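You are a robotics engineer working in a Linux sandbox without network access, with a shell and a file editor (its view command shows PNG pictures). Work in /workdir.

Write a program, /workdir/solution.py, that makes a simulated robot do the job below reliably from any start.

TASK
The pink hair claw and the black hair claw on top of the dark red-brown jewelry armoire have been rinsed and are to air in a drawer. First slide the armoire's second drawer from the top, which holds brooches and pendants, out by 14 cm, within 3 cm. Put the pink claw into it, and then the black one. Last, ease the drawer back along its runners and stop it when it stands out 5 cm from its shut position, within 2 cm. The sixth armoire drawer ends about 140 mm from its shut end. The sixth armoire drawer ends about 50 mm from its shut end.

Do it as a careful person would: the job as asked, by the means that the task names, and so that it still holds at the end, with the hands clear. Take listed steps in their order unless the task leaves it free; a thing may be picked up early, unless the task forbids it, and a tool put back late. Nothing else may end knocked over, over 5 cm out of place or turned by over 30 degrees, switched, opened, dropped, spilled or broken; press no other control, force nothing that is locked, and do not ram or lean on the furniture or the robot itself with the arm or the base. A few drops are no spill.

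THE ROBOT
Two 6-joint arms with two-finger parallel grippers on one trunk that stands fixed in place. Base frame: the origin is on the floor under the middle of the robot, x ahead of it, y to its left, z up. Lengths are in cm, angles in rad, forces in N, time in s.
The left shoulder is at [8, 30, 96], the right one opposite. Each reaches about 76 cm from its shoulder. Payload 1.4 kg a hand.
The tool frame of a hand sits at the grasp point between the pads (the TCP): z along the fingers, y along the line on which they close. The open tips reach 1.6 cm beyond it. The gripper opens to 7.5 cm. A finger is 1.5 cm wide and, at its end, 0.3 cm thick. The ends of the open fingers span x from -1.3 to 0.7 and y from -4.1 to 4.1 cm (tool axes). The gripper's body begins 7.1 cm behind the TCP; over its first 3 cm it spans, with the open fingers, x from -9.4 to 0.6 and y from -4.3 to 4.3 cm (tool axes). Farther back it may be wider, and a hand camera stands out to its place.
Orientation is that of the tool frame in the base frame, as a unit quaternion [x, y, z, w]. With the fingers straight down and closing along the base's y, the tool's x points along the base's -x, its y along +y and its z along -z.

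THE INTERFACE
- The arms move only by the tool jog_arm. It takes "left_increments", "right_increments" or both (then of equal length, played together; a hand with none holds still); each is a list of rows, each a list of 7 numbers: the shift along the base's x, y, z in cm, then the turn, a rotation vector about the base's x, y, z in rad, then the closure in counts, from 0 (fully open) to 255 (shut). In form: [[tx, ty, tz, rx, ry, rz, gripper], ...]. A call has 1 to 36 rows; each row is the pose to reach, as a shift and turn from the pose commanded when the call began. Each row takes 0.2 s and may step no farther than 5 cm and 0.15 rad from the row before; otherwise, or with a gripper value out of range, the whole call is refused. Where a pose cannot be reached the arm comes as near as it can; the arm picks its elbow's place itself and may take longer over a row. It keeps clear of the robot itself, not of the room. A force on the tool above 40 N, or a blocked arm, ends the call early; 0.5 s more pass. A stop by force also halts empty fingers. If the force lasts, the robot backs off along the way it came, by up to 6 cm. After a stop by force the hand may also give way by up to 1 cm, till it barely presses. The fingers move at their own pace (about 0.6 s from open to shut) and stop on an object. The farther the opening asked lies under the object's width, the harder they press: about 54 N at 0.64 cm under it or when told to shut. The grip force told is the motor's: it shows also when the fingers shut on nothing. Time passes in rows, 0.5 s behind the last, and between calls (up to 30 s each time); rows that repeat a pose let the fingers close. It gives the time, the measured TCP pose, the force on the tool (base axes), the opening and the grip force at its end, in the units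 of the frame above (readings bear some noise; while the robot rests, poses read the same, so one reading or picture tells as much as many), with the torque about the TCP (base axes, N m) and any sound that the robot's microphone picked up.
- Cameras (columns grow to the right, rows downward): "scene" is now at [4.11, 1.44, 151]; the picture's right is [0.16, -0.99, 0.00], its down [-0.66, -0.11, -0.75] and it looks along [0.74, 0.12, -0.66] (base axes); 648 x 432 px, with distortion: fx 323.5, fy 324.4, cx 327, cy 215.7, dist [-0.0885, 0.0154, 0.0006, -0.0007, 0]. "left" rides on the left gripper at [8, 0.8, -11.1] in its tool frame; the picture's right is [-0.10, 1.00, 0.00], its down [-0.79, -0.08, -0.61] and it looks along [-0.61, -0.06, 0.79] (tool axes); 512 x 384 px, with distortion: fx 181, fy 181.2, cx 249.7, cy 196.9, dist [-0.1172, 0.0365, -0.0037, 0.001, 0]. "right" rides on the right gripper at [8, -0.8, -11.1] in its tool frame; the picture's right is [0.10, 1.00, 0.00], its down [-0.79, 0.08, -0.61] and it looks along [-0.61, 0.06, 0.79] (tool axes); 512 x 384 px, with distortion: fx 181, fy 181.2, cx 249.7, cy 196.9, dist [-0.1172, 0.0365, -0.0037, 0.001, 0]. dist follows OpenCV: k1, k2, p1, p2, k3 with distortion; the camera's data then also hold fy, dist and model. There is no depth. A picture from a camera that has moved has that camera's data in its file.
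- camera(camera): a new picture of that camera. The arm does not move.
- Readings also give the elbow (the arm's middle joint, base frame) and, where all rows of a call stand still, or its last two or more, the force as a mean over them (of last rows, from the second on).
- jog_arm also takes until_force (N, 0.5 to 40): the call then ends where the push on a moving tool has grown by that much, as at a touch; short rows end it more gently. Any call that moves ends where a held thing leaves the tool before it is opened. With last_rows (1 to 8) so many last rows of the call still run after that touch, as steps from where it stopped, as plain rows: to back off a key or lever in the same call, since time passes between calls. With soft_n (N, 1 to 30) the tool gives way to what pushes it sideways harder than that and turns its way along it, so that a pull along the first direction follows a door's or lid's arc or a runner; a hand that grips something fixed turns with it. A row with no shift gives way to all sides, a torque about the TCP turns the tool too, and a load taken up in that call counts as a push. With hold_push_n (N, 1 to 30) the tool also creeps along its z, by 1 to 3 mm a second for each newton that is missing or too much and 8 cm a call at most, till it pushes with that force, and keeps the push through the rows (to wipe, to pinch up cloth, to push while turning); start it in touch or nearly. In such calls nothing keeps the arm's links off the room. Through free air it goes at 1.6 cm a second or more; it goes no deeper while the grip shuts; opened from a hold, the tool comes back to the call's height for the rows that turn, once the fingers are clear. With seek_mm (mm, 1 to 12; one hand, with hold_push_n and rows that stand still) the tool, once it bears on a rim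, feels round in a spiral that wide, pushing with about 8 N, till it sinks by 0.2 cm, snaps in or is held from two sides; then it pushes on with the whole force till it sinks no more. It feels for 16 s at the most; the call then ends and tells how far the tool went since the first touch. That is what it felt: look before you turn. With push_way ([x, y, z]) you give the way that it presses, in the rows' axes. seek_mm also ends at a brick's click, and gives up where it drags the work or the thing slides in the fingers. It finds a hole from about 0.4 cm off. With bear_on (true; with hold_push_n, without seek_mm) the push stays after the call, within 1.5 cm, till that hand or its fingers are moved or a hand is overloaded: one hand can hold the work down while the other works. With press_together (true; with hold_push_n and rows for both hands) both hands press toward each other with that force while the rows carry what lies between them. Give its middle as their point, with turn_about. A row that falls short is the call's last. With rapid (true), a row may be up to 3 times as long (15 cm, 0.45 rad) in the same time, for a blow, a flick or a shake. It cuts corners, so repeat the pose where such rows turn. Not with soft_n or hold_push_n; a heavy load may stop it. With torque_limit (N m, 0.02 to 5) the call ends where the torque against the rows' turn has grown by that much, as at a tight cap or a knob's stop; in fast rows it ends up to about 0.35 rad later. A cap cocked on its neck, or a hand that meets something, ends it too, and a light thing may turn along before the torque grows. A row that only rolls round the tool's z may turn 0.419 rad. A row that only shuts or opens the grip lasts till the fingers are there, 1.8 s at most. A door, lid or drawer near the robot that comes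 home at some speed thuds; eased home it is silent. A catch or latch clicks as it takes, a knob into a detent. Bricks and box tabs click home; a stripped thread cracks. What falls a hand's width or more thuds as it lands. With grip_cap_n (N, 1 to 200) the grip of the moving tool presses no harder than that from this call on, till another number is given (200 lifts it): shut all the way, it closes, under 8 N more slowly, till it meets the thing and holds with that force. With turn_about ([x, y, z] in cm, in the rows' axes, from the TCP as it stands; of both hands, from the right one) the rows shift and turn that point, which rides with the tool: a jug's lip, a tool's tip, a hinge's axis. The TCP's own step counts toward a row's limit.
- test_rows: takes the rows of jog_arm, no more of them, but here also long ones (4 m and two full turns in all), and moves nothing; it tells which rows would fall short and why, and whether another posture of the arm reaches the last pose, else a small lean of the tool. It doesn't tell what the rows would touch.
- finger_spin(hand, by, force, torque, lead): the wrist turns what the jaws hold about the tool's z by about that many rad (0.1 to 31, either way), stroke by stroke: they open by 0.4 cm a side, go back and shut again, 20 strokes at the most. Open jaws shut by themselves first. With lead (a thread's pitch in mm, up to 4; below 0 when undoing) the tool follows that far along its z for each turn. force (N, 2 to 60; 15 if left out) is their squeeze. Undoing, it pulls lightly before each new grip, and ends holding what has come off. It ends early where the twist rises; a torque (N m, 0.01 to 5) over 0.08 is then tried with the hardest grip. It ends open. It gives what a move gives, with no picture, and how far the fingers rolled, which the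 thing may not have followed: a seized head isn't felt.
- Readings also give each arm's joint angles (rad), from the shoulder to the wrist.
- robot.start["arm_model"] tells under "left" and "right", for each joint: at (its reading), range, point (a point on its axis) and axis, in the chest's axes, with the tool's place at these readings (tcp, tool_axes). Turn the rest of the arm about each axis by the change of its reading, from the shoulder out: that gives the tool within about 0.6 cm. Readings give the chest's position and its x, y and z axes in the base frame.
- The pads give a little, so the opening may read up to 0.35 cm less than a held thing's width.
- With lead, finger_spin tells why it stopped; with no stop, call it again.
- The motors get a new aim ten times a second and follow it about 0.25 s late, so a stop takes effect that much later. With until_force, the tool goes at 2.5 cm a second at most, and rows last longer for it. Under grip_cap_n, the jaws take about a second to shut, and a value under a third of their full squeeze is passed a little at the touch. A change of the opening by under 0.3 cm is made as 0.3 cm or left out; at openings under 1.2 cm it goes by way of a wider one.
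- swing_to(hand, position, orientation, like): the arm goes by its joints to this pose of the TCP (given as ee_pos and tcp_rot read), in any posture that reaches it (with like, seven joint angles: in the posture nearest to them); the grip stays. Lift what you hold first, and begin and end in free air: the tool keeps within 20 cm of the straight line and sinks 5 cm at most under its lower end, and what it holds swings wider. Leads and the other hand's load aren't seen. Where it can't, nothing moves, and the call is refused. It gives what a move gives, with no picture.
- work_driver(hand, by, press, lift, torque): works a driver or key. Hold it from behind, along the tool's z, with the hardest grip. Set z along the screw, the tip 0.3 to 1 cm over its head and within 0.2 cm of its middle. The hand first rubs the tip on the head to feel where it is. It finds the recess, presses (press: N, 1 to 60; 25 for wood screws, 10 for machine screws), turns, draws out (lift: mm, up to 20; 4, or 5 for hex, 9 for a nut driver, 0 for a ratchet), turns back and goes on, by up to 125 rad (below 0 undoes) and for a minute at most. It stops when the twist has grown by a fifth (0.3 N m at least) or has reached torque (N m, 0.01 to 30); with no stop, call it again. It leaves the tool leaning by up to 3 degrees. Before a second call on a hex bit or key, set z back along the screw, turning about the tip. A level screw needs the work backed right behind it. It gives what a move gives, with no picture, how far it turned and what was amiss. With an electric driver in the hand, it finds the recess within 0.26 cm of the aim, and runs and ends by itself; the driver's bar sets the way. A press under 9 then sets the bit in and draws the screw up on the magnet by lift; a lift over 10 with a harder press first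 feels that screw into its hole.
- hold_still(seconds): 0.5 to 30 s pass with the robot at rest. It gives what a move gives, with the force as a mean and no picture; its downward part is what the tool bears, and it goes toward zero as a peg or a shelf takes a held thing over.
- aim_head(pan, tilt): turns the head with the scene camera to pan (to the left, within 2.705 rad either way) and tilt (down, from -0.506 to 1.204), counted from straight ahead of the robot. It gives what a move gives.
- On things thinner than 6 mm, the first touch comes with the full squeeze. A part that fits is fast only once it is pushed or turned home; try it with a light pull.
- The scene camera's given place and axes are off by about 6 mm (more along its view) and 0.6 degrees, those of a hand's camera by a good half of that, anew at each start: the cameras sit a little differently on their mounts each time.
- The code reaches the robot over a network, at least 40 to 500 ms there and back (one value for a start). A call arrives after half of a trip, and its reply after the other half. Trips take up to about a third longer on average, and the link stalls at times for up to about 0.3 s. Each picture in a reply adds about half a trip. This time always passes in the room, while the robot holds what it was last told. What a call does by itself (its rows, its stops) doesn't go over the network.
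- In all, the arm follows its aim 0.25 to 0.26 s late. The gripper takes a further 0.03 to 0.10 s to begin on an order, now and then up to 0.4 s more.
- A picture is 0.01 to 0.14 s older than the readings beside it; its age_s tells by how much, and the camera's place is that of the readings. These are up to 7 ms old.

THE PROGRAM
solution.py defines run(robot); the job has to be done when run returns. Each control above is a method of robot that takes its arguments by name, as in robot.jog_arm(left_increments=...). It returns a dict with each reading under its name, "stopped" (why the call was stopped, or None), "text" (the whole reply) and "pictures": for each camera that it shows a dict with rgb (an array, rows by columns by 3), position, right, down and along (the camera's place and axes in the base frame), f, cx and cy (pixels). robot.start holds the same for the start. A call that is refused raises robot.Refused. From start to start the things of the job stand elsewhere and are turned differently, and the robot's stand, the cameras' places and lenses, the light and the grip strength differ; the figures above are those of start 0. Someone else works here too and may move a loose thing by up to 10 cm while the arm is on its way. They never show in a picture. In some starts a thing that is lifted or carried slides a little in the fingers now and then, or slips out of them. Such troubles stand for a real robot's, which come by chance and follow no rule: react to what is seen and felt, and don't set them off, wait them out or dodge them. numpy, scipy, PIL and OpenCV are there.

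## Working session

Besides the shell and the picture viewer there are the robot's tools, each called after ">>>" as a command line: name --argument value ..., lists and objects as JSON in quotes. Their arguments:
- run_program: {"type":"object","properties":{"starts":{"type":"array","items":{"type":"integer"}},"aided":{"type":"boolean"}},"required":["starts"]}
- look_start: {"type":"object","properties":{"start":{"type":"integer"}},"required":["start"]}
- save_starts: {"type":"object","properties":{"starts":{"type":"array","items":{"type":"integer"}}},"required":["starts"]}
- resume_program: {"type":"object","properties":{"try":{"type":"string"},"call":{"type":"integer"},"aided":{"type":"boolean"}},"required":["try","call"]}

Start 0 reads:
time: 0.0
left_ee_pos: [39.61, 29.96, 88.68]
left_tcp_rot: [0.005, 1.0, 0.004, -0.002]
left_force: [0.3, 0.3, -0.3]
left_ft_torque: [0.0, 0.01, 0.0]
left_finger_gap: 7.49
left_finger_force: 0.0
left_joint angles: [0.005, 0.466, 0.0, 1.623, 1.056, 1.578, -0.005]
left_elbow: [19.79, 29.91, 119.62]
right_ee_pos: [37.92, -40.98, 88.55]
right_tcp_rot: [-0.004, 1.0, -0.003, 0.003]
right_force: [0.3, -0.1, 0.3]
right_ft_torque: [0.0, 0.0, -0.02]
right_finger_gap: 7.49
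right_finger_force: 0.0
right_joint angles: [-0.29, 0.452, 0.0, 1.646, 1.037, 1.576, -0.298]
right_elbow: [19.01, -33.88, 119.71]
chest position: [-0.01, 0.0, 95.99]
chest axes: [[1.0, 0.0, 0.0], [0.0, 1.0, 0.0], [0.0, 0.0, 1.0]]
head pan, tilt: [0.164, 0.726]
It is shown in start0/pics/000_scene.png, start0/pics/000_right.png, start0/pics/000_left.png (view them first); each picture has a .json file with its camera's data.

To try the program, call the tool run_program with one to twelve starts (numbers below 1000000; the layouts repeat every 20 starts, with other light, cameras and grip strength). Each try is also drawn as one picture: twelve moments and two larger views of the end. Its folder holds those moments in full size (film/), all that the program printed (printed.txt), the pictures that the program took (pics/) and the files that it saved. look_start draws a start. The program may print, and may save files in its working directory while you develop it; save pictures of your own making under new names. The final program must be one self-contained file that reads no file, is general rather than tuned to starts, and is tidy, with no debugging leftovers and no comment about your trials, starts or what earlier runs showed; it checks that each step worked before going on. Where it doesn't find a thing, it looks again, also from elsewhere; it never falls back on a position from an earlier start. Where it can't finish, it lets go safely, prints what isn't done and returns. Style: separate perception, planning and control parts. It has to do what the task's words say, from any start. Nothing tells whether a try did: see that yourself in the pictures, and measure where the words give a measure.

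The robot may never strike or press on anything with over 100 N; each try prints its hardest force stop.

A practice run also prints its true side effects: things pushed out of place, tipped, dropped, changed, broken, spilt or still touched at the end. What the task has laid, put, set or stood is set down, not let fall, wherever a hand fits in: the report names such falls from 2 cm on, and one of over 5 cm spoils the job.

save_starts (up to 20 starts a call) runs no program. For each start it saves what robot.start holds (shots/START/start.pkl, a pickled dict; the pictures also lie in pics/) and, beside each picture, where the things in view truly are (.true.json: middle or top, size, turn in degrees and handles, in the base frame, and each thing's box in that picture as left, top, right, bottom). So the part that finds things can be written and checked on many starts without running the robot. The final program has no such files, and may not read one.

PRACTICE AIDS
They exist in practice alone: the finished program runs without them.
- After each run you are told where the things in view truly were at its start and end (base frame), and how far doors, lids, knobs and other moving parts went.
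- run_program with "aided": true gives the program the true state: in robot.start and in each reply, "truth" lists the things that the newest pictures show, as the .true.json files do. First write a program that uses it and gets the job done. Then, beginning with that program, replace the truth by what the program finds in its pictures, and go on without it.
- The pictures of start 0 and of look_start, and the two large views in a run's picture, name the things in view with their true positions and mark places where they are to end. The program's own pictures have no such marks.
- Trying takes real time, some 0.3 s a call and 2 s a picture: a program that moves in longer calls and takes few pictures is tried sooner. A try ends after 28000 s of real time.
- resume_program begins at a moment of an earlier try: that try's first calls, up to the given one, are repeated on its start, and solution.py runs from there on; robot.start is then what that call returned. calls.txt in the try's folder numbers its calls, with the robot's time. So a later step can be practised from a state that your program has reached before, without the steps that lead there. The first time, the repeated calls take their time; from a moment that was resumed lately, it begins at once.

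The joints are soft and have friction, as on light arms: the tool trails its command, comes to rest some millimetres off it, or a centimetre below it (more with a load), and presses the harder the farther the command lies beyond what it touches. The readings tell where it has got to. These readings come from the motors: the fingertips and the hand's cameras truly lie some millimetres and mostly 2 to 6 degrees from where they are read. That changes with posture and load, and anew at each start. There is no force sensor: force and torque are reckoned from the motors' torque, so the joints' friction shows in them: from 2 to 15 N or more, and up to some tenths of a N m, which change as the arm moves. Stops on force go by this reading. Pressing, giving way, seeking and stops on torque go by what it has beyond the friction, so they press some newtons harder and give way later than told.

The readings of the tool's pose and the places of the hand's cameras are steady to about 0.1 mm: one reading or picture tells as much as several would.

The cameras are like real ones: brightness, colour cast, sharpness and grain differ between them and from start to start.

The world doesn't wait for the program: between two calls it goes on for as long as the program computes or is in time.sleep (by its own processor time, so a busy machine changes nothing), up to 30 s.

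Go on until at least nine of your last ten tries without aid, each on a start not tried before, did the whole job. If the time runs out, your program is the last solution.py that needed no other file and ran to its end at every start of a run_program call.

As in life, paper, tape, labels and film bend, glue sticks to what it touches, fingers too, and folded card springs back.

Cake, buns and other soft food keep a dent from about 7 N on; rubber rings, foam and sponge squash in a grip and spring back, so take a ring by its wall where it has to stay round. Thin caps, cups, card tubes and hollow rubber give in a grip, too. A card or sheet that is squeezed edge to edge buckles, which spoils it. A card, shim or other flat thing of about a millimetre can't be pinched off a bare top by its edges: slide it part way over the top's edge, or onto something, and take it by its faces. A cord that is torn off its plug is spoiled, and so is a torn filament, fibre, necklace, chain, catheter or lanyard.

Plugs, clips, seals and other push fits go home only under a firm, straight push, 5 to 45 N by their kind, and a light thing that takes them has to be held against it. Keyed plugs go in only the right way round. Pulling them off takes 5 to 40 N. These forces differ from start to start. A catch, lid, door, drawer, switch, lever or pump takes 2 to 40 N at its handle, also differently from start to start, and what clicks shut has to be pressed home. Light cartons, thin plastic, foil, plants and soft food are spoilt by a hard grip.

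```bash
cd /workdir; ls -laR . | head -50; cat start0/pics/*.json; python3 -V; nproc; free -g
```

```text
.:
total 16
drwxr-xr-x  4 agent agent 4096 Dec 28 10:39 .
drwxr-xr-x 22 root  root  4096 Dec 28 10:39 ..
drwxr-xr-x  2 agent agent 4096 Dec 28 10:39 pics
drwxr-xr-x  3 agent agent 4096 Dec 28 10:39 start0

./pics:
total 8
drwxr-xr-x 2 agent agent 4096 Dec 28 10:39 .
drwxr-xr-x 4 agent agent 4096 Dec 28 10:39 ..

./start0:
total 12
drwxr-xr-x 3 agent agent 4096 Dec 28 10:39 .
drwxr-xr-x 4 agent agent 4096 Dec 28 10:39 ..
drwxr-xr-x 2 agent agent 4096 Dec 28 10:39 pics

./start0/pics:
total 980
drwxr-xr-x 2 agent agent   4096 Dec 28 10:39 .
drwxr-xr-x 3 agent agent   4096 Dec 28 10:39 ..
-rw-r--r-- 1 agent agent    274 Jan  1  1970 000_left.json
-rw-r--r-- 1 agent agent 283266 Jan  1  1970 000_left.png
-rw-r--r-- 1 agent agent    274 Jan  1  1970 000_right.json
-rw-r--r-- 1 agent agent 266303 Jan  1  1970 000_right.png
-rw-r--r-- 1 agent agent    272 Jan  1  1970 000_scene.json
-rw-r--r-- 1 agent agent 422600 Jan  1  1970 000_scene.png
{"position": [31.62, 30.82, 99.79], "right": [0.1063, 0.9943, 0.0078], "down": [0.7889, -0.0891, 0.6082], "along": [0.6053, -0.0585, -0.7938], "f": 181.0, "cx": 249.7, "cy": 196.9, "fy": 181.2, "dist": [-0.1172, 0.0365, -0.0037, 0.001, 0], "model": "radial", "age_s": 0.049}{"position": [29.81, -41.75, 99.6], "right": [-0.1077, 0.9942, -0.0073], "down": [0.7834, 0.0893, 0.6151], "along": [0.6121, 0.0605, -0.7884], "f": 181.0, "cx": 249.7, "cy": 196.9, "fy": 181.2, "dist": [-0.1172, 0.0365, -0.0037, 0.001, 0], "model": "radial", "age_s": 0.035}{"position": [4.11, 1.44, 151.0], "right": [0.1633, -0.9866, 0.0], "down": [-0.6553, -0.1085, -0.7476], "along": [0.7375, 0.1221, -0.6642], "f": 323.5, "cx": 327.0, "cy": 215.7, "fy": 324.4, "dist":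 [-0.0885, 0.0154, 0.0006, -0.0007, 0], "model": "radial", "age_s": 0.026}Python 3.13.15
2
               total        used        free      shared  buff/cache   available
Mem:               3           0           3           0           0           3
Swap:              0           0           0
```

View /workdir/start0/pics/000_scene.png

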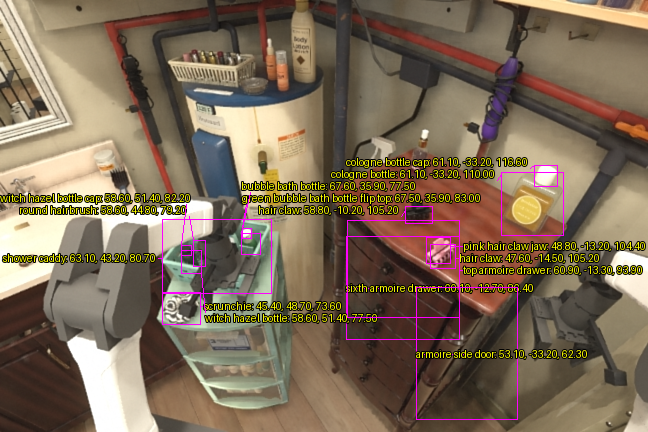

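View /workdir/start0/pics/000_left.png

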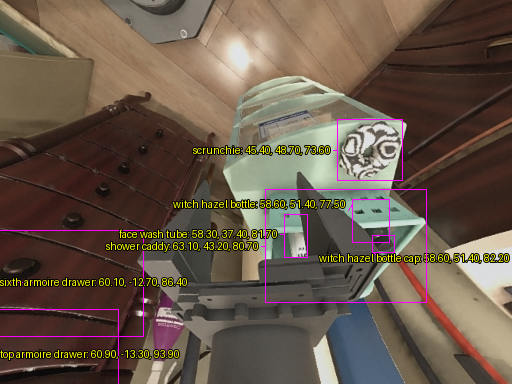

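View /workdir/start0/pics/000_right.png

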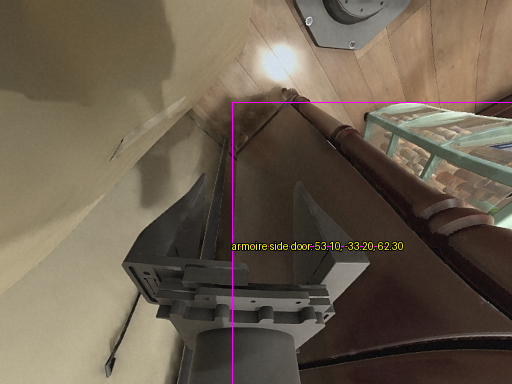

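>>> save_starts --starts '[0,1,2,3,4,5,6,7,8,9,10,11,12,13,14,15,16,17,18,19]'

```text
shots/0: start.pkl, pics/000_scene.true.json, pics/000_right.true.json, pics/000_left.true.json
shots/1: start.pkl, pics/000_scene.true.json, pics/000_right.true.json, pics/000_left.true.json
shots/2: start.pkl, pics/000_scene.true.json, pics/000_right.true.json, pics/000_left.true.json
shots/3: start.pkl, pics/000_scene.true.json, pics/000_right.true.json, pics/000_left.true.json
shots/4: start.pkl, pics/000_scene.true.json, pics/000_right.true.json, pics/000_left.true.json
shots/5: start.pkl, pics/000_scene.true.json, pics/000_right.true.json, pics/000_left.true.json
shots/6: start.pkl, pics/000_scene.true.json, pics/000_right.true.json, pics/000_left.true.json
shots/7: start.pkl, pics/000_scene.true.json, pics/000_right.true.json, pics/000_left.true.json
shots/8: start.pkl, pics/000_scene.true.json, pics/000_right.true.json, pics/000_left.true.json
shots/9: start.pkl, pics/000_scene.true.json, pics/000_right.true.json, pics/000_left.true.json
shots/10: start.pkl, pics/000_scene.true.json, pics/000_right.true.json, pics/000_left.true.json
shots/11: start.pkl, pics/000_scene.true.json, pics/000_right.true.json, pics/000_left.true.json
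shots/12: start.pkl, pics/000_scene.true.json, pics/000_right.true.json, pics/000_left.true.json
shots/13: start.pkl, pics/000_scene.true.json, pics/000_right.true.json, pics/000_left.true.json
shots/14: start.pkl, pics/000_scene.true.json, pics/000_right.true.json, pics/000_left.true.json
shots/15: start.pkl, pics/000_scene.true.json, pics/000_right.true.json, pics/000_left.true.json
shots/16: start.pkl, pics/000_scene.true.json, pics/000_right.true.json, pics/000_left.true.json
shots/17: start.pkl, pics/000_scene.true.json, pics/000_right.true.json, pics/000_left.true.json
shots/18: start.pkl, pics/000_scene.true.json, pics/000_right.true.json, pics/000_left.true.json
shots/19: start.pkl, pics/000_scene.true.json, pics/000_right.true.json, pics/000_left.true.json
```

```bash
cd /workdir; ls shots/0 shots/0/pics; cat shots/0/pics/000_scene.true.json; echo; python3 -c "
import pickle
s=pickle.load(open('shots/0/start.pkl','rb'))
for k,v in s.items():
    if k=='pictures':
        for c,p in v.items(): print(c,{a:(b if a!='rgb' else b.shape) for a,b in p.items()})
    else: print(k,repr(v))
"; pip list 2>/dev/null
```

```text
shots/0:
pics
start.pkl

shots/0/pics:
000_left.json
000_left.png
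000_left.true.json
000_right.json
000_right.png
000_right.true.json
000_scene.json
000_scene.png
000_scene.true.json
{"time_s": 0.0, "things": [{"name": "sixth armoire drawer", "centre": [60.1, -12.7, 86.4], "handles": [[49.9, -4.1, 87.8]], "moves": "slides", "axis": [-0.75, 0.66, 0.0], "now": 0.0, "shut_open": [0.0, 20.0], "box": [346, 236, 459, 339]}, {"name": "hair claw", "centre": [47.6, -14.5, 105.2], "size": [6.0, 1.5, 4.3], "yaw": 137.0, "tilt": 0, "foot_top_z": [103.1, 107.4], "box": [430, 244, 455, 268]}, {"name": "hair claw", "centre": [58.8, -10.2, 105.2], "size": [6.0, 1.5, 4.3], "yaw": 114.0, "tilt": 0, "foot_top_z": [103.1, 107.4], "box": [405, 206, 432, 223]}, {"name": "face wash tube", "centre": [58.3, 37.4, 81.7], "size": [6.0, 4.2, 18.5], "yaw": -105.0, "tilt": 0, "foot_top_z": [72.5, 91.0]}, {"name": "scrunchie", "centre": [45.4, 48.7, 73.6], "corners": [[50.0, 47.8, 73.8], [45.9, 53.6, 73.8], [40.5, 49.5, 74.2], [44.2, 44.2, 74.1]], "top_z": 75.4, "box": [162, 292, 200, 324]}, {"name": "round hairbrush", "centre": [58.6, 44.8, 79.2], "size": [6.0, 5.7, 13.5], "yaw": -135.0, "tilt": 0, "foot_top_z": [72.5, 86.0], "box": [193, 240, 205, 266]}, {"name": "green bubble bath bottle flip top", "centre": [67.5, 35.9, 83.0], "handles": [[65.8, 36.0, 83.1]], "moves": "turns", "axis": [0.05, 1.0, 0.0], "pivot": [69.1, 35.8, 82.6], "now": -0.0, "shut_open": [0.0, 150.0], "box": [242, 228, 251, 238]}, {"name": "witch hazel bottle cap", "centre": [58.6, 51.4, 82.2], "size": [2.7, 2.9, 1.6], "yaw": -105.0, "tilt": 0, "foot_top_z": [81.4, 83.0], "box": [181, 245, 191, 255]}, {"name": "shower caddy", "centre": [63.1, 43.2, 80.7], "size": [24.9, 20.9, 17.4], "yaw": -93.0, "tilt": 0, "foot_top_z": [72.1, 89.4], "handles": [[63.1, 43.2, 88.6]], "box": [162, 219, 271, 293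]}, {"name": "bubble bath bottle", "centre": [67.6, 35.9, 77.5], "size": [5.6, 3.5, 10.1], "yaw": -93.0, "tilt": 0, "foot_top_z": [72.5, 82.6], "box": [241, 233, 260, 254]}, {"name": "witch hazel bottle", "centre": [58.6, 51.4, 77.5], "size": [4.0, 4.0, 10.1], "yaw": -105.0, "tilt": 0, "foot_top_z": [72.5, 82.6], "box": [181, 250, 201, 273]}, {"name": "armoire side door", "centre": [53.1, -33.2, 62.3], "handles": [[42.3, -24.4, 80.0]], "moves": "turns", "axis": [0.0, 0.0, 1.0], "pivot": [63.6, -43.1, 0.0], "now": 0.0, "shut_open": [0.0, 95.0], "box": [416, 287, 517, 419]}, {"name": "cologne bottle", "centre": [61.1, -33.2, 110.0], "size": [8.2, 4.0, 13.8], "yaw": -127.0, "tilt": 0, "foot_top_z": [103.1, 116.9], "box": [501, 172, 563, 235]}, {"name": "pink hair claw jaw", "centre": [48.8, -13.2, 104.4], "handles": [[49.0, -13.0, 107.0]], "moves": "turns", "axis": [0.73, -0.69, 0.0], "pivot": [48.2, -13.9, 105.5], "now": -0.0, "shut_open": [0.0, 45.0], "box": [426, 237, 450, 263]}, {"name": "top armoire drawer", "centre": [60.9, -13.3, 93.9], "handles": [[49.9, -4.1, 95.0]], "moves": "slides", "axis": [-0.75, 0.66, 0.0], "now": 0.0, "shut_open": [0.0, 20.0], "box": [347, 220, 459, 317]}, {"name": "cologne bottle cap", "centre": [61.1, -33.2, 116.6], "size": [3.2, 3.4, 2.8], "yaw": -127.0, "tilt": 0, "foot_top_z": [115.2, 118.0], "box": [534, 165, 557, 186]}]}
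stopped None
text 'time: 0.0\nleft_ee_pos: [39.61, 29.96, 88.68]\nleft_tcp_rot: [0.005, 1.0, 0.004, -0.002]\nleft_force: [0.3, 0.3, -0.3]\nleft_ft_torque: [0.0, 0.01, 0.0]\nleft_finger_gap: 7.49\nleft_finger_force: 0.0\nleft_joint angles: [0.005, 0.466, 0.0, 1.623, 1.056, 1.578, -0.005]\nleft_elbow: [19.79, 29.91, 119.62]\nright_ee_pos: [37.92, -40.98, 88.55]\nright_tcp_rot: [-0.004, 1.0, -0.003, 0.003]\nright_force: [0.3, -0.1, 0.3]\nright_ft_torque: [0.0, 0.0, -0.02]\nright_finger_gap: 7.49\nright_finger_force: 0.0\nright_joint angles: [-0.29, 0.452, 0.0, 1.646, 1.037, 1.576, -0.298]\nright_elbow: [19.01, -33.88, 119.71]\nchest position: [-0.01, 0.0, 95.99]\nchest axes: [[1.0, 0.0, 0.0], [0.0, 1.0, 0.0], [0.0, 0.0, 1.0]]\nhead pan, tilt: [0.164, 0.726]'
time 0.0
left_ee_pos [39.61, 29.96, 88.68]
left_tcp_rot [0.005, 1.0, 0.004, -0.002]
left_force [0.3, 0.3, -0.3]
left_ft_torque [0.0, 0.01, 0.0]
left_finger_gap 7.49
left_finger_force 0.0
left_joint angles [0.005, 0.466, 0.0, 1.623, 1.056, 1.578, -0.005]
left_elbow [19.79, 29.91, 119.62]
right_ee_pos [37.92, -40.98, 88.55]
right_tcp_rot [-0.004, 1.0, -0.003, 0.003]
right_force [0.3, -0.1, 0.3]
right_ft_torque [0.0, 0.0, -0.02]
right_finger_gap 7.49
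right_finger_force 0.0
right_joint angles [-0.29, 0.452, 0.0, 1.646, 1.037, 1.576, -0.298]
right_elbow [19.01, -33.88, 119.71]
chest position [-0.01, 0.0, 95.99]
chest axes [[1.0, 0.0, 0.0], [0.0, 1.0, 0.0], [0.0, 0.0, 1.0]]
head pan, tilt [0.164, 0.726]
scene {'position': array([  4.11,   1.44, 151.  ]), 'right': array([ 0.1633, -0.9866,  0.    ]), 'down': array([-0.6553, -0.1085, -0.7476]), 'along': array([ 0.7375,  0.1221, -0.6642]), 'f': 323.5, 'cx': 327.0, 'cy': 215.7, 'fy': 324.4, 'dist': array([-0.0885,  0.0154,  0.0006, -0.0007,  0.    ]), 'model': 'radial', 'age_s': 0.026, 'rgb': (432, 648, 3)}
right {'position': array([ 29.81, -41.75,  99.6 ]), 'right': array([-0.1077,  0.9942, -0.0073]), 'down': array([0.7834, 0.0893, 0.6151]), 'along': array([ 0.6121,  0.0605, -0.7884]), 'f': 181.0, 'cx': 249.7, 'cy': 196.9, 'fy': 181.2, 'dist': array([-0.1172,  0.0365, -0.0037,  0.001 ,  0.    ]), 'model': 'radial', 'age_s': 0.035, 'rgb': (384, 512, 3)}
left {'position': array([31.62, 30.82, 99.79]), 'right': array([0.1063, 0.9943, 0.0078]), 'down': array([ 0.7889, -0.0891,  0.6082]), 'along': array([ 0.6053, -0.0585, -0.7938]), 'f': 181.0, 'cx': 249.7, 'cy': 196.9, 'fy': 181.2, 'dist': array([-0.1172,  0.0365, -0.0037,  0.001 ,  0.    ]), 'model': 'radial', 'age_s': 0.049, 'rgb': (384, 512, 3)}
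arm_model {'left': {'at': [0.00541, 0.4653, 0.0, 1.62333, 1.0568, 1.57778, -0.00471], 'range': [[-2.58309, 3.01942], [-1.53589, 2.05949], [0.0, 0.0], [0.03491, 3.05433], [-1.53589, 1.53589], [0.03491, 3.10669], [-2.05949, 2.05949]], 'point': [[6.0, 30.0, -4.09], [8.0, 29.99, 0.0], [8.0, 29.99, 0.0], [19.84, 29.92, 23.59], [44.1, 29.79, 16.68], [48.02, 29.77, 9.27], [44.06, 29.82, 5.75]], 'axis': [[0.0, 0.0, -1.0], [0.0054, 1.0, 0.0], [0.0, 0.0, 0.0], [0.0054, 1.0, 0.0], [0.0054, 1.0, 0.0], [1.0, -0.0054, -0.0037], [0.0037, -0.0071, 1.0]], 'slides': [False, False, False, False, False, False, False], 'tcp': [39.61, 29.96, -7.33], 'tool_axes': [[-0.9999, 0.01, 0.0038], [0.01, 0.9999, 0.007], [-0.0037, 0.0071, -1.0]]}, 'right': {'at': [-0.28955, 0.45274, 0.0, 1.64515, 1.03638, 1.57656, -0.29863], 'range': [[-2.58309, 3.01942], [-1.53589, 2.05949], [0.0, 0.0], [0.03491, 3.05433], [-1.53589, 1.53589], [0.03491, 3.10669], [-2.05949, 2.05949]], 'point': [[6.0, -30.0, -4.09], [7.92, -30.57, 0.0], [7.92, -30.57, 0.0], [18.98, -33.86, 23.74], [42.17, -40.77, 16.6], [46.01, -41.92, 9.23], [42.24, -40.82, 5.67]], 'axis': [[0.0, 0.0, 1.0], [0.2855, 0.9584, 0.0], [0.0, 0.0, 0.0], [0.2855, 0.9584, 0.0], [0.2855, 0.9584, 0.0], [-0.9584, 0.2855, -0.0073], [0.0053, -0.0077, -1.0]], 'slides': [False, False, False, False, False, False, False], 'tcp': [37.91, -40.96, -7.45], 'tool_axes': [[-0.9999, -0.0091, -0.0053], [-0.009, 0.9999, -0.0077], [0.0053, -0.0077, -1.0]]}}
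```

```bash
cd /workdir; mkdir -p dev view; cat > dev/mont.py <<'E'
import pickle,cv2,numpy as np,sys
def load(i): return pickle.load(open(f'/workdir/shots/{i}/start.pkl','rb'))
for part in range(4):
    ims=[]
    for i in range(part*6,min(20,part*6+6)):
        im=load(i)['pictures']['scene']['rgb'][:,:,::-1].copy()
        cv2.putText(im,str(i),(5,25),0,0.9,(0,255,255),2)
        ims.append(im)
    while len(ims)<6: ims.append(ims[0]*0)
    cv2.imwrite(f'/workdir/view/m{part}.png',np.vstack([np.hstack(ims[j:j+2]) for j in (0,2,4)]))
E
python3 dev/mont.py
```

```text
(no output)
```

View /workdir/view/m0.png

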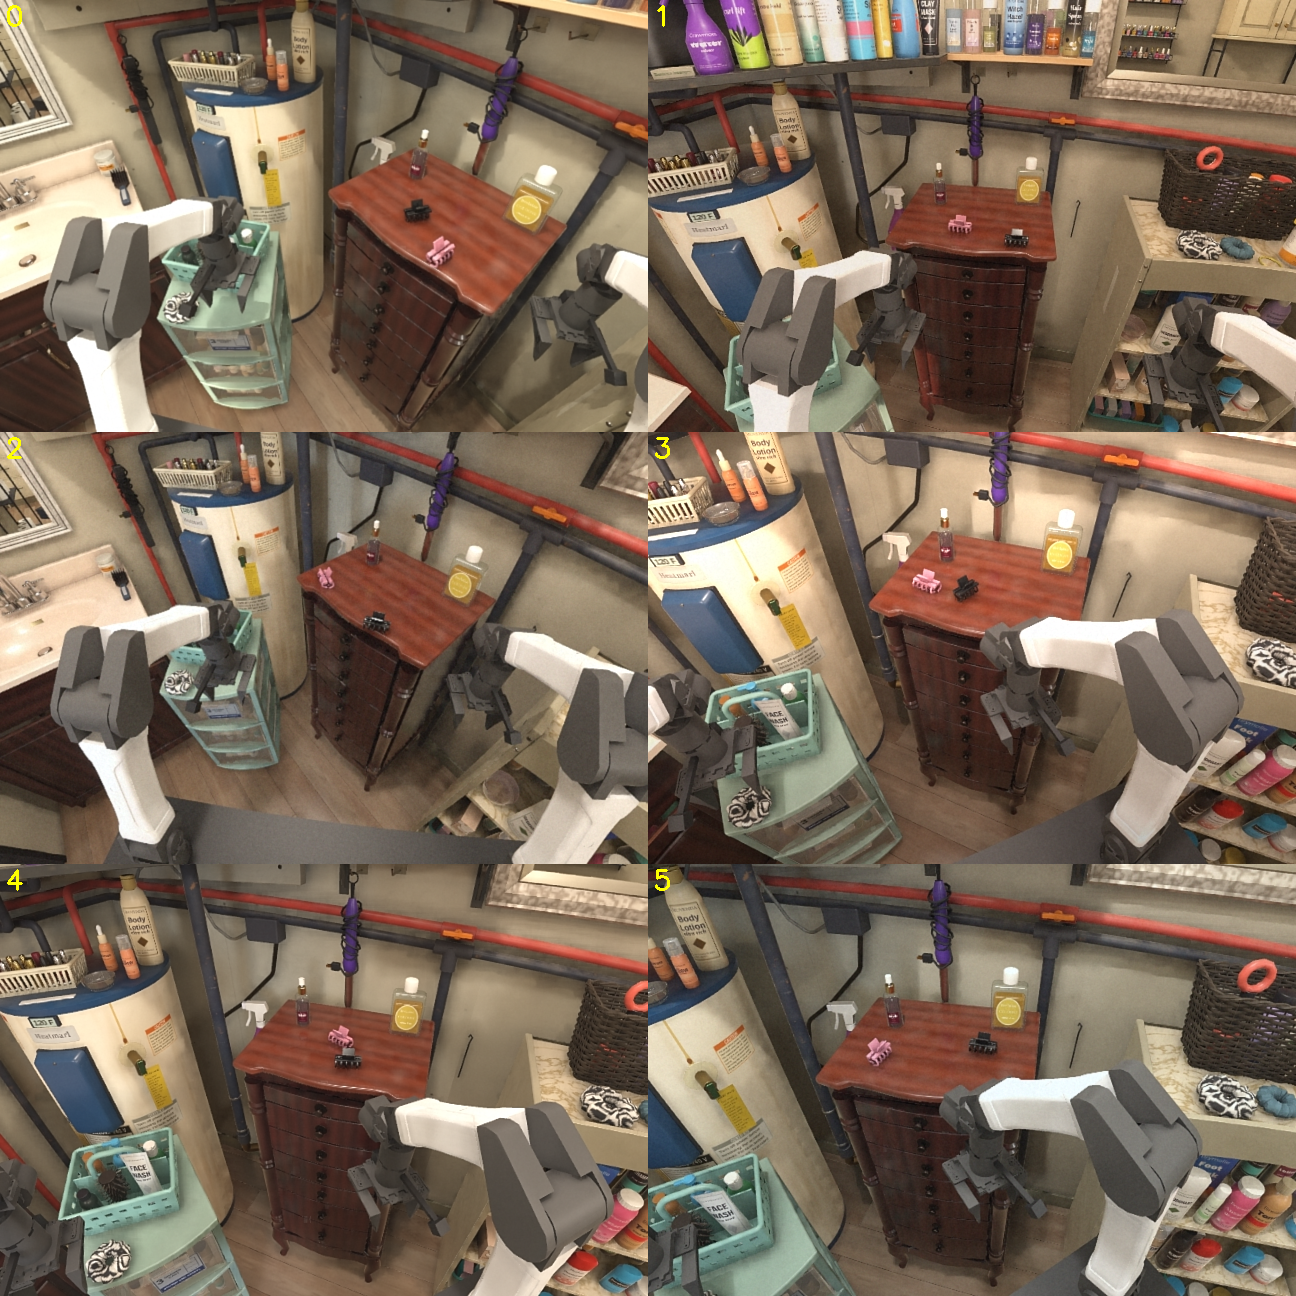

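View /workdir/view/m1.png

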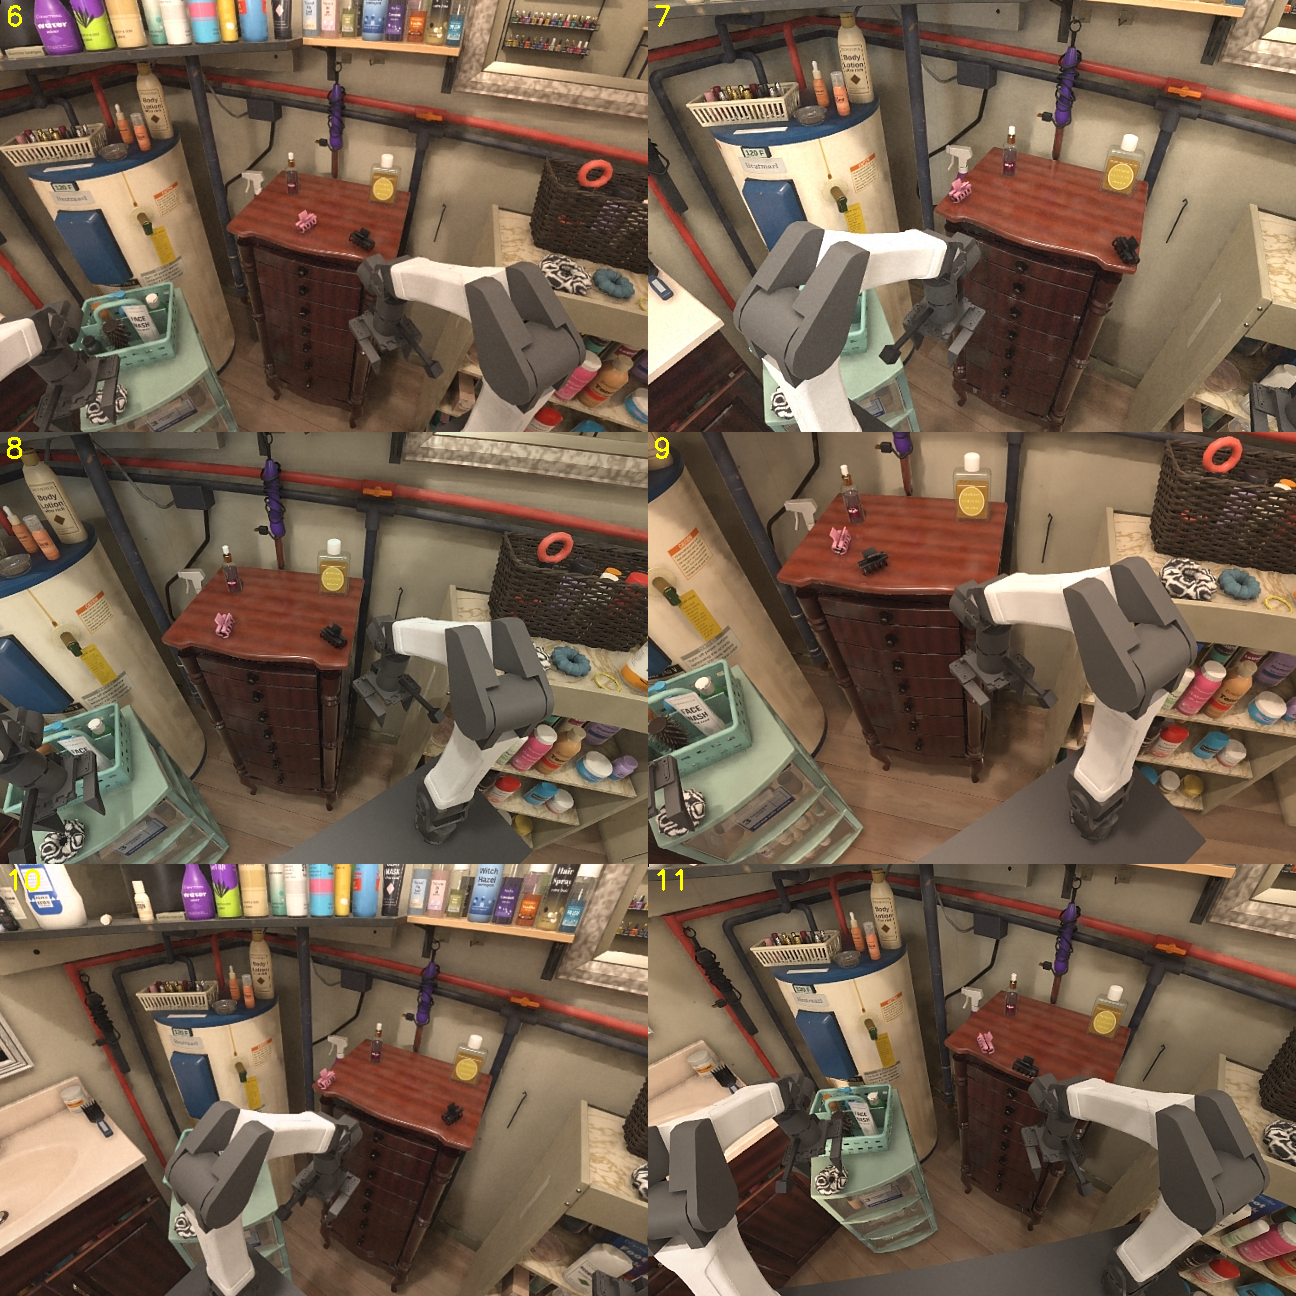

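```bash
cd /workdir; cat > dev/tab.py <<'E'
import json,pickle,numpy as np
for i in range(20):
    T=json.load(open(f'shots/{i}/pics/000_scene.true.json'))['things']
    s=pickle.load(open(f'shots/{i}/start.pkl','rb'))
    print('==',i,'L',s['left_ee_pos'],'R',s['right_ee_pos'],s['head pan, tilt'],s['chest position'],s['pictures']['scene']['position'],s['pictures']['scene']['f'])
    for t in T:
        n=t['name']
        if 'drawer' in n: print('   ',n,t['centre'],t['handles'],round(np.degrees(np.arctan2(t['axis'][1],t['axis'][0]))),t['now'])
        elif 'claw' in n and 'size' in t: print('   ',n,t['centre'],t['size'],t['yaw'],t['tilt'])
        elif 'claw' in n : print('   ',n,t['centre'],t['axis'],t['pivot'])
        elif n=='cologne bottle': print('   ',n,t['centre'],t['yaw'])
E
python3 dev/tab.py
```

```text
== 0 L [39.61, 29.96, 88.68] R [37.92, -40.98, 88.55] [0.164, 0.726] [-0.01, 0.0, 95.99] [  4.11   1.44 151.  ] 323.5
    sixth armoire drawer [60.1, -12.7, 86.4] [[49.9, -4.1, 87.8]] 139 0.0
    hair claw [47.6, -14.5, 105.2] [6.0, 1.5, 4.3] 137.0 0
    hair claw [58.8, -10.2, 105.2] [6.0, 1.5, 4.3] 114.0 0
    cologne bottle [61.1, -33.2, 110.0] -127.0
    pink hair claw jaw [48.8, -13.2, 104.4] [0.73, -0.69, 0.0] [48.2, -13.9, 105.5]
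    top armoire drawer [60.9, -13.3, 93.9] [[49.9, -4.1, 95.0]] 139 0.0
== 1 L [39.94, 30.03, 88.45] R [39.65, -30.21, 88.43] [0.211, 0.571] [-0.01, -0.0, 96.01] [  4.61   1.97 152.42] 315.2
    sixth armoire drawer [76.4, 18.5, 86.4] [[63.2, 17.4, 87.8]] -176 0.0
    hair claw [71.6, 21.4, 105.2] [6.0, 1.5, 4.3] 89.0 0
    hair claw [68.6, 5.7, 105.2] [6.0, 1.5, 4.3] 94.0 0
    pink hair claw jaw [73.3, 21.4, 104.4] [-0.02, -1.0, 0.0] [72.4, 21.4, 105.5]
    top armoire drawer [77.5, 18.6, 93.9] [[63.2, 17.4, 95.0]] -176 0.0
== 2 L [39.51, 30.23, 88.9] R [39.63, -29.82, 88.57] [0.119, 0.833] [-0.02, -0.0, 96.01] [  3.64   0.98 150.09] 284.9
    sixth armoire drawer [67.2, -5.6, 86.4] [[57.0, 3.0, 87.8]] 139 0.0
    hair claw [71.1, 8.5, 105.2] [6.0, 1.5, 4.3] -158.0 0
    hair claw [54.8, -4.9, 105.2] [6.0, 1.5, 4.3] -104.0 0
    black hair claw jaw [53.2, -4.5, 104.4] [0.24, 0.97, 0.0] [54.0, -4.7, 105.5]
    cologne bottle [68.2, -26.1, 110.0] -127.0
    top armoire drawer [68.0, -6.3, 93.9] [[57.0, 3.0, 95.0]] 139 0.0
== 3 L [39.86, 29.99, 88.56] R [30.1, -24.57, 88.45] [-0.396, 0.803] [0.02, -0.0, 95.99] [  3.2   -3.26 150.33] 340.4
    sixth armoire drawer [60.1, -26.8, 86.4] [[49.9, -18.2, 87.8]] 139 0.0
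    hair claw [65.4, -15.8, 105.2] [6.0, 1.5, 4.3] 38.0 0
    hair claw [59.7, -24.0, 105.2] [6.0, 1.5, 4.3] 113.0 0
    top armoire drawer [60.9, -27.5, 93.9] [[49.9, -18.2, 95.0]] 139 0.0
== 4 L [39.87, 29.79, 88.47] R [30.56, -30.01, 88.44] [-0.414, 0.677] [0.01, -0.02, 95.99] [  3.68  -3.64 151.45] 347.6
    sixth armoire drawer [67.2, -33.9, 86.4] [[57.0, -25.3, 87.8]] 139 0.0
    hair claw [69.6, -35.9, 105.2] [6.0, 1.5, 4.3] 22.0 0
    hair claw [61.6, -34.6, 105.2] [6.0, 1.5, 4.3] -119.0 0
    black hair claw jaw [60.1, -33.8, 104.4] [0.48, 0.88, 0.0] [60.8, -34.2, 105.5]
    top armoire drawer [68.0, -34.5, 93.9] [[57.0, -25.3, 95.0]] 139 0.0
== 5 L [39.77, 30.16, 88.53] R [29.93, -24.62, 88.42] [-0.524, 0.733] [-0.02, -0.0, 96.01] [  3.02  -4.4  150.94] 356.7
    sixth armoire drawer [60.1, -26.8, 86.4] [[49.9, -18.2, 87.8]] 139 0.0
    hair claw [64.5, -17.5, 105.2] [6.0, 1.5, 4.3] 127.0 0
    hair claw [56.7, -38.0, 105.2] [6.0, 1.5, 4.3] -135.0 0
    top armoire drawer [60.9, -27.5, 93.9] [[49.9, -18.2, 95.0]] 139 0.0
== 6 L [39.73, 29.99, 88.53] R [30.63, -30.1, 88.44] [-0.384, 0.613] [-0.0, -0.01, 96.01] [  4.01  -3.48 152.03] 308.0
    sixth armoire drawer [67.2, -26.8, 86.4] [[57.0, -18.2, 87.8]] 139 0.0
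    hair claw [64.2, -23.2, 105.2] [6.0, 1.5, 4.3] 121.0 0
    hair claw [53.6, -33.7, 105.2] [6.0, 1.5, 4.3] -157.0 0
    black hair claw jaw [52.9, -32.1, 104.4] [0.92, 0.39, 0.0] [53.2, -32.9, 105.5]
    top armoire drawer [68.0, -27.5, 93.9] [[57.0, -18.2, 95.0]] 139 0.0
== 7 L [30.63, 29.88, 88.55] R [39.74, -30.02, 88.48] [0.522, 0.658] [-0.0, -0.01, 96.0] [  3.3    4.54 151.61] 347.9
    sixth armoire drawer [66.4, 23.5, 86.4] [[53.2, 22.4, 87.8]] -176 0.0
    hair claw [60.4, 40.8, 105.2] [6.0, 1.5, 4.3] 174.0 0
    hair claw [59.0, 4.1, 105.2] [6.0, 1.5, 4.3] 36.0 0
    pink hair claw jaw [60.6, 42.4, 104.4] [0.99, -0.1, 0.0] [60.5, 41.6, 105.5]
    top armoire drawer [67.5, 23.6, 93.9] [[53.2, 22.4, 95.0]] -176 0.0
== 8 L [39.72, 29.74, 88.49] R [28.91, -37.68, 88.45] [-0.524, 0.78] [-0.01, 0.0, 96.0] [  2.83  -4.29 150.54] 303.3
    sixth armoire drawer [60.1, -19.7, 86.4] [[49.9, -11.1, 87.8]] 139 0.0
    hair claw [61.3, -9.7, 105.2] [6.0, 1.5, 4.3] -33.0 0
    hair claw [44.7, -31.2, 105.2] [6.0, 1.5, 4.3] -168.0 0
    black hair claw jaw [44.3, -29.5, 104.4] [0.98, 0.2, 0.0] [44.5, -30.3, 105.5]
== 9 L [39.71, 30.11, 88.64] R [30.64, -29.99, 88.45] [-0.588, 0.874] [-0.01, 0.0, 96.01] [  2.11  -4.47 149.74] 373.7
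    sixth armoire drawer [67.2, -26.8, 86.4] [[57.0, -18.2, 87.8]] 139 0.0
    hair claw [75.0, -17.2, 105.2] [6.0, 1.5, 4.3] -31.0 0
    hair claw [64.4, -20.8, 105.2] [6.0, 1.5, 4.3] -84.0 0
    black hair claw jaw [62.7, -20.9, 104.4] [-0.1, 0.99, 0.0] [63.6, -20.9, 105.5]
    top armoire drawer [68.0, -27.5, 93.9] [[57.0, -18.2, 95.0]] 139 0.0
== 10 L [30.42, 30.08, 88.48] R [39.62, -30.0, 88.45] [0.649, 0.607] [0.01, -0.0, 95.99] [  2.8    5.62 152.09] 287.5
    sixth armoire drawer [66.4, 28.5, 86.4] [[53.2, 27.4, 87.8]] -176 0.0
    hair claw [56.4, 47.2, 105.2] [6.0, 1.5, 4.3] 4.0 0
    hair claw [63.7, 13.2, 105.2] [6.0, 1.5, 4.3] -17.0 0
    pink hair claw jaw [56.6, 45.5, 104.4] [-1.0, -0.06, 0.0] [56.5, 46.4, 105.5]
    top armoire drawer [67.5, 28.6, 93.9] [[53.2, 27.4, 95.0]] -176 0.0
    fifth armoire drawer [66.4, 28.5, 77.0] [[53.2, 27.4, 78.5]] -176 0.0
== 11 L [39.65, 30.05, 88.49] R [29.94, -24.42, 88.45] [-0.173, 0.791] [-0.02, -0.02, 95.99] [  3.79  -1.47 150.44] 279.2
    sixth armoire drawer [60.1, -26.8, 86.4] [[49.9, -18.2, 87.8]] 139 0.0
    hair claw [61.0, -12.9, 105.2] [6.0, 1.5, 4.3] 5.0 0
    hair claw [50.6, -22.1, 105.2] [6.0, 1.5, 4.3] -138.0 0
    black hair claw jaw [49.4, -20.8, 104.4] [0.74, 0.67, 0.0] [50.0, -21.4, 105.5]
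== 12 L [39.75, 30.08, 88.52] R [30.09, -24.57, 88.34] [-0.061, 0.845] [-0.0, 0.0, 96.01] [  3.63  -0.51 149.99] 319.0
    sixth armoire drawer [63.6, -23.3, 86.4] [[53.5, -14.7, 87.8]] 139 0.0
    hair claw [58.5, -27.7, 105.2] [6.0, 1.5, 4.3] -76.0 0
    hair claw [61.0, -11.5, 105.2] [6.0, 1.5, 4.3] 176.0 0
    pink hair claw jaw [56.9, -28.1, 104.4] [-0.24, 0.97, 0.0] [57.7, -27.9, 105.5]
    top armoire drawer [64.4, -23.9, 93.9] [[53.5, -14.7, 95.0]] 139 0.0
    fifth armoire drawer [63.6, -23.2, 77.0] [[53.5, -14.7, 78.5]] 139 0.0
== 13 L [39.84, 29.89, 88.5] R [30.0, -24.52, 88.4] [-0.312, 0.784] [0.01, 0.0, 96.01] [  3.53  -2.64 150.5 ] 300.8
    sixth armoire drawer [60.1, -26.8, 86.4] [[49.9, -18.2, 87.8]] 139 0.0
    hair claw [47.7, -29.6, 105.2] [6.0, 1.5, 4.3] 79.0 0
    hair claw [61.9, -22.0, 105.2] [6.0, 1.5, 4.3] 30.0 0
    pink hair claw jaw [49.4, -29.9, 104.4] [-0.2, -0.98, 0.0] [48.6, -29.8, 105.5]
== 14 L [39.72, 29.86, 88.42] R [29.26, -37.72, 88.47] [-0.473, 0.991] [-0.0, -0.01, 96.01] [  1.94  -3.34 148.84] 285.6
    sixth armoire drawer [60.1, -19.7, 86.4] [[49.9, -11.1, 87.8]] 139 0.0
    hair claw [66.3, -5.4, 105.2] [6.0, 1.5, 4.3] 167.0 0
    hair claw [62.1, -21.0, 105.2] [6.0, 1.5, 4.3] 58.0 0
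== 15 L [39.78, 30.23, 88.56] R [30.64, -30.04, 88.45] [-0.271, 0.799] [-0.02, 0.01, 96.0] [  3.57  -2.27 150.37] 374.9
    sixth armoire drawer [67.2, -33.9, 86.4] [[57.0, -25.3, 87.8]] 139 0.0
    hair claw [63.5, -30.3, 105.2] [6.0, 1.5, 4.3] 139.0 0
    hair claw [62.1, -41.2, 105.2] [6.0, 1.5, 4.3] -3.0 0
    black hair claw jaw [62.0, -42.9, 104.4] [-1.0, 0.06, 0.0] [62.1, -42.0, 105.5]
    pink hair claw jaw [64.6, -29.1, 104.4] [0.75, -0.66, 0.0] [64.1, -29.7, 105.5]
    top armoire drawer [68.0, -34.5, 93.9] [[57.0, -25.3, 95.0]] 139 0.0
== 16 L [30.28, 30.26, 88.86] R [39.77, -30.3, 88.45] [0.237, 0.745] [0.01, -0.01, 96.01] [  3.89   2.06 150.83] 361.7
    sixth armoire drawer [66.4, 18.5, 86.4] [[53.2, 17.4, 87.8]] -176 0.0
    hair claw [63.2, 36.3, 105.2] [6.0, 1.5, 4.3] -22.0 0
    hair claw [57.3, 18.2, 105.2] [6.0, 1.5, 4.3] 59.0 0
    black hair claw jaw [58.7, 17.4, 104.4] [-0.52, -0.86, 0.0] [58.0, 17.8, 105.5]
== 17 L [39.91, 29.82, 88.57] R [30.61, -30.05, 88.48] [-0.077, 0.796] [0.01, -0.0, 96.01] [  3.87  -0.66 150.4 ] 358.0
    sixth armoire drawer [70.7, -23.3, 86.4] [[60.5, -14.7, 87.8]] 139 0.0
    hair claw [72.4, -10.7, 105.2] [6.0, 1.5, 4.3] -74.0 0
    hair claw [61.5, -33.5, 105.2] [6.0, 1.5, 4.3] -110.0 0
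    black hair claw jaw [59.9, -32.9, 104.4] [0.34, 0.94, 0.0] [60.7, -33.2, 105.5]
== 18 L [30.66, 30.07, 88.51] R [39.68, -29.96, 88.46] [0.136, 0.632] [0.0, 0.02, 95.99] [  4.53   1.25 151.86] 303.1
    sixth armoire drawer [66.4, 28.5, 86.4] [[53.2, 27.4, 87.8]] -176 0.0
    hair claw [61.8, 37.9, 105.2] [6.0, 1.5, 4.3] -81.0 0
    hair claw [67.1, 18.8, 105.2] [6.0, 1.5, 4.3] 4.0 0
    pink hair claw jaw [60.2, 37.7, 104.4] [-0.15, 0.99, 0.0] [61.0, 37.8, 105.5]
== 19 L [39.95, 29.87, 88.63] R [39.67, -30.14, 88.55] [-0.211, 0.871] [-0.01, 0.0, 96.01] [  3.3   -1.7  149.79] 299.4
    sixth armoire drawer [67.2, -5.6, 86.4] [[57.0, 3.0, 87.8]] 139 0.0
    hair claw [57.7, 0.2, 105.2] [6.0, 1.5, 4.3] -136.0 0
    hair claw [51.1, -18.8, 105.2] [6.0, 1.5, 4.3] 156.0 0
    black hair claw jaw [51.8, -17.3, 104.4] [0.91, -0.41, 0.0] [51.4, -18.0, 105.5]
```

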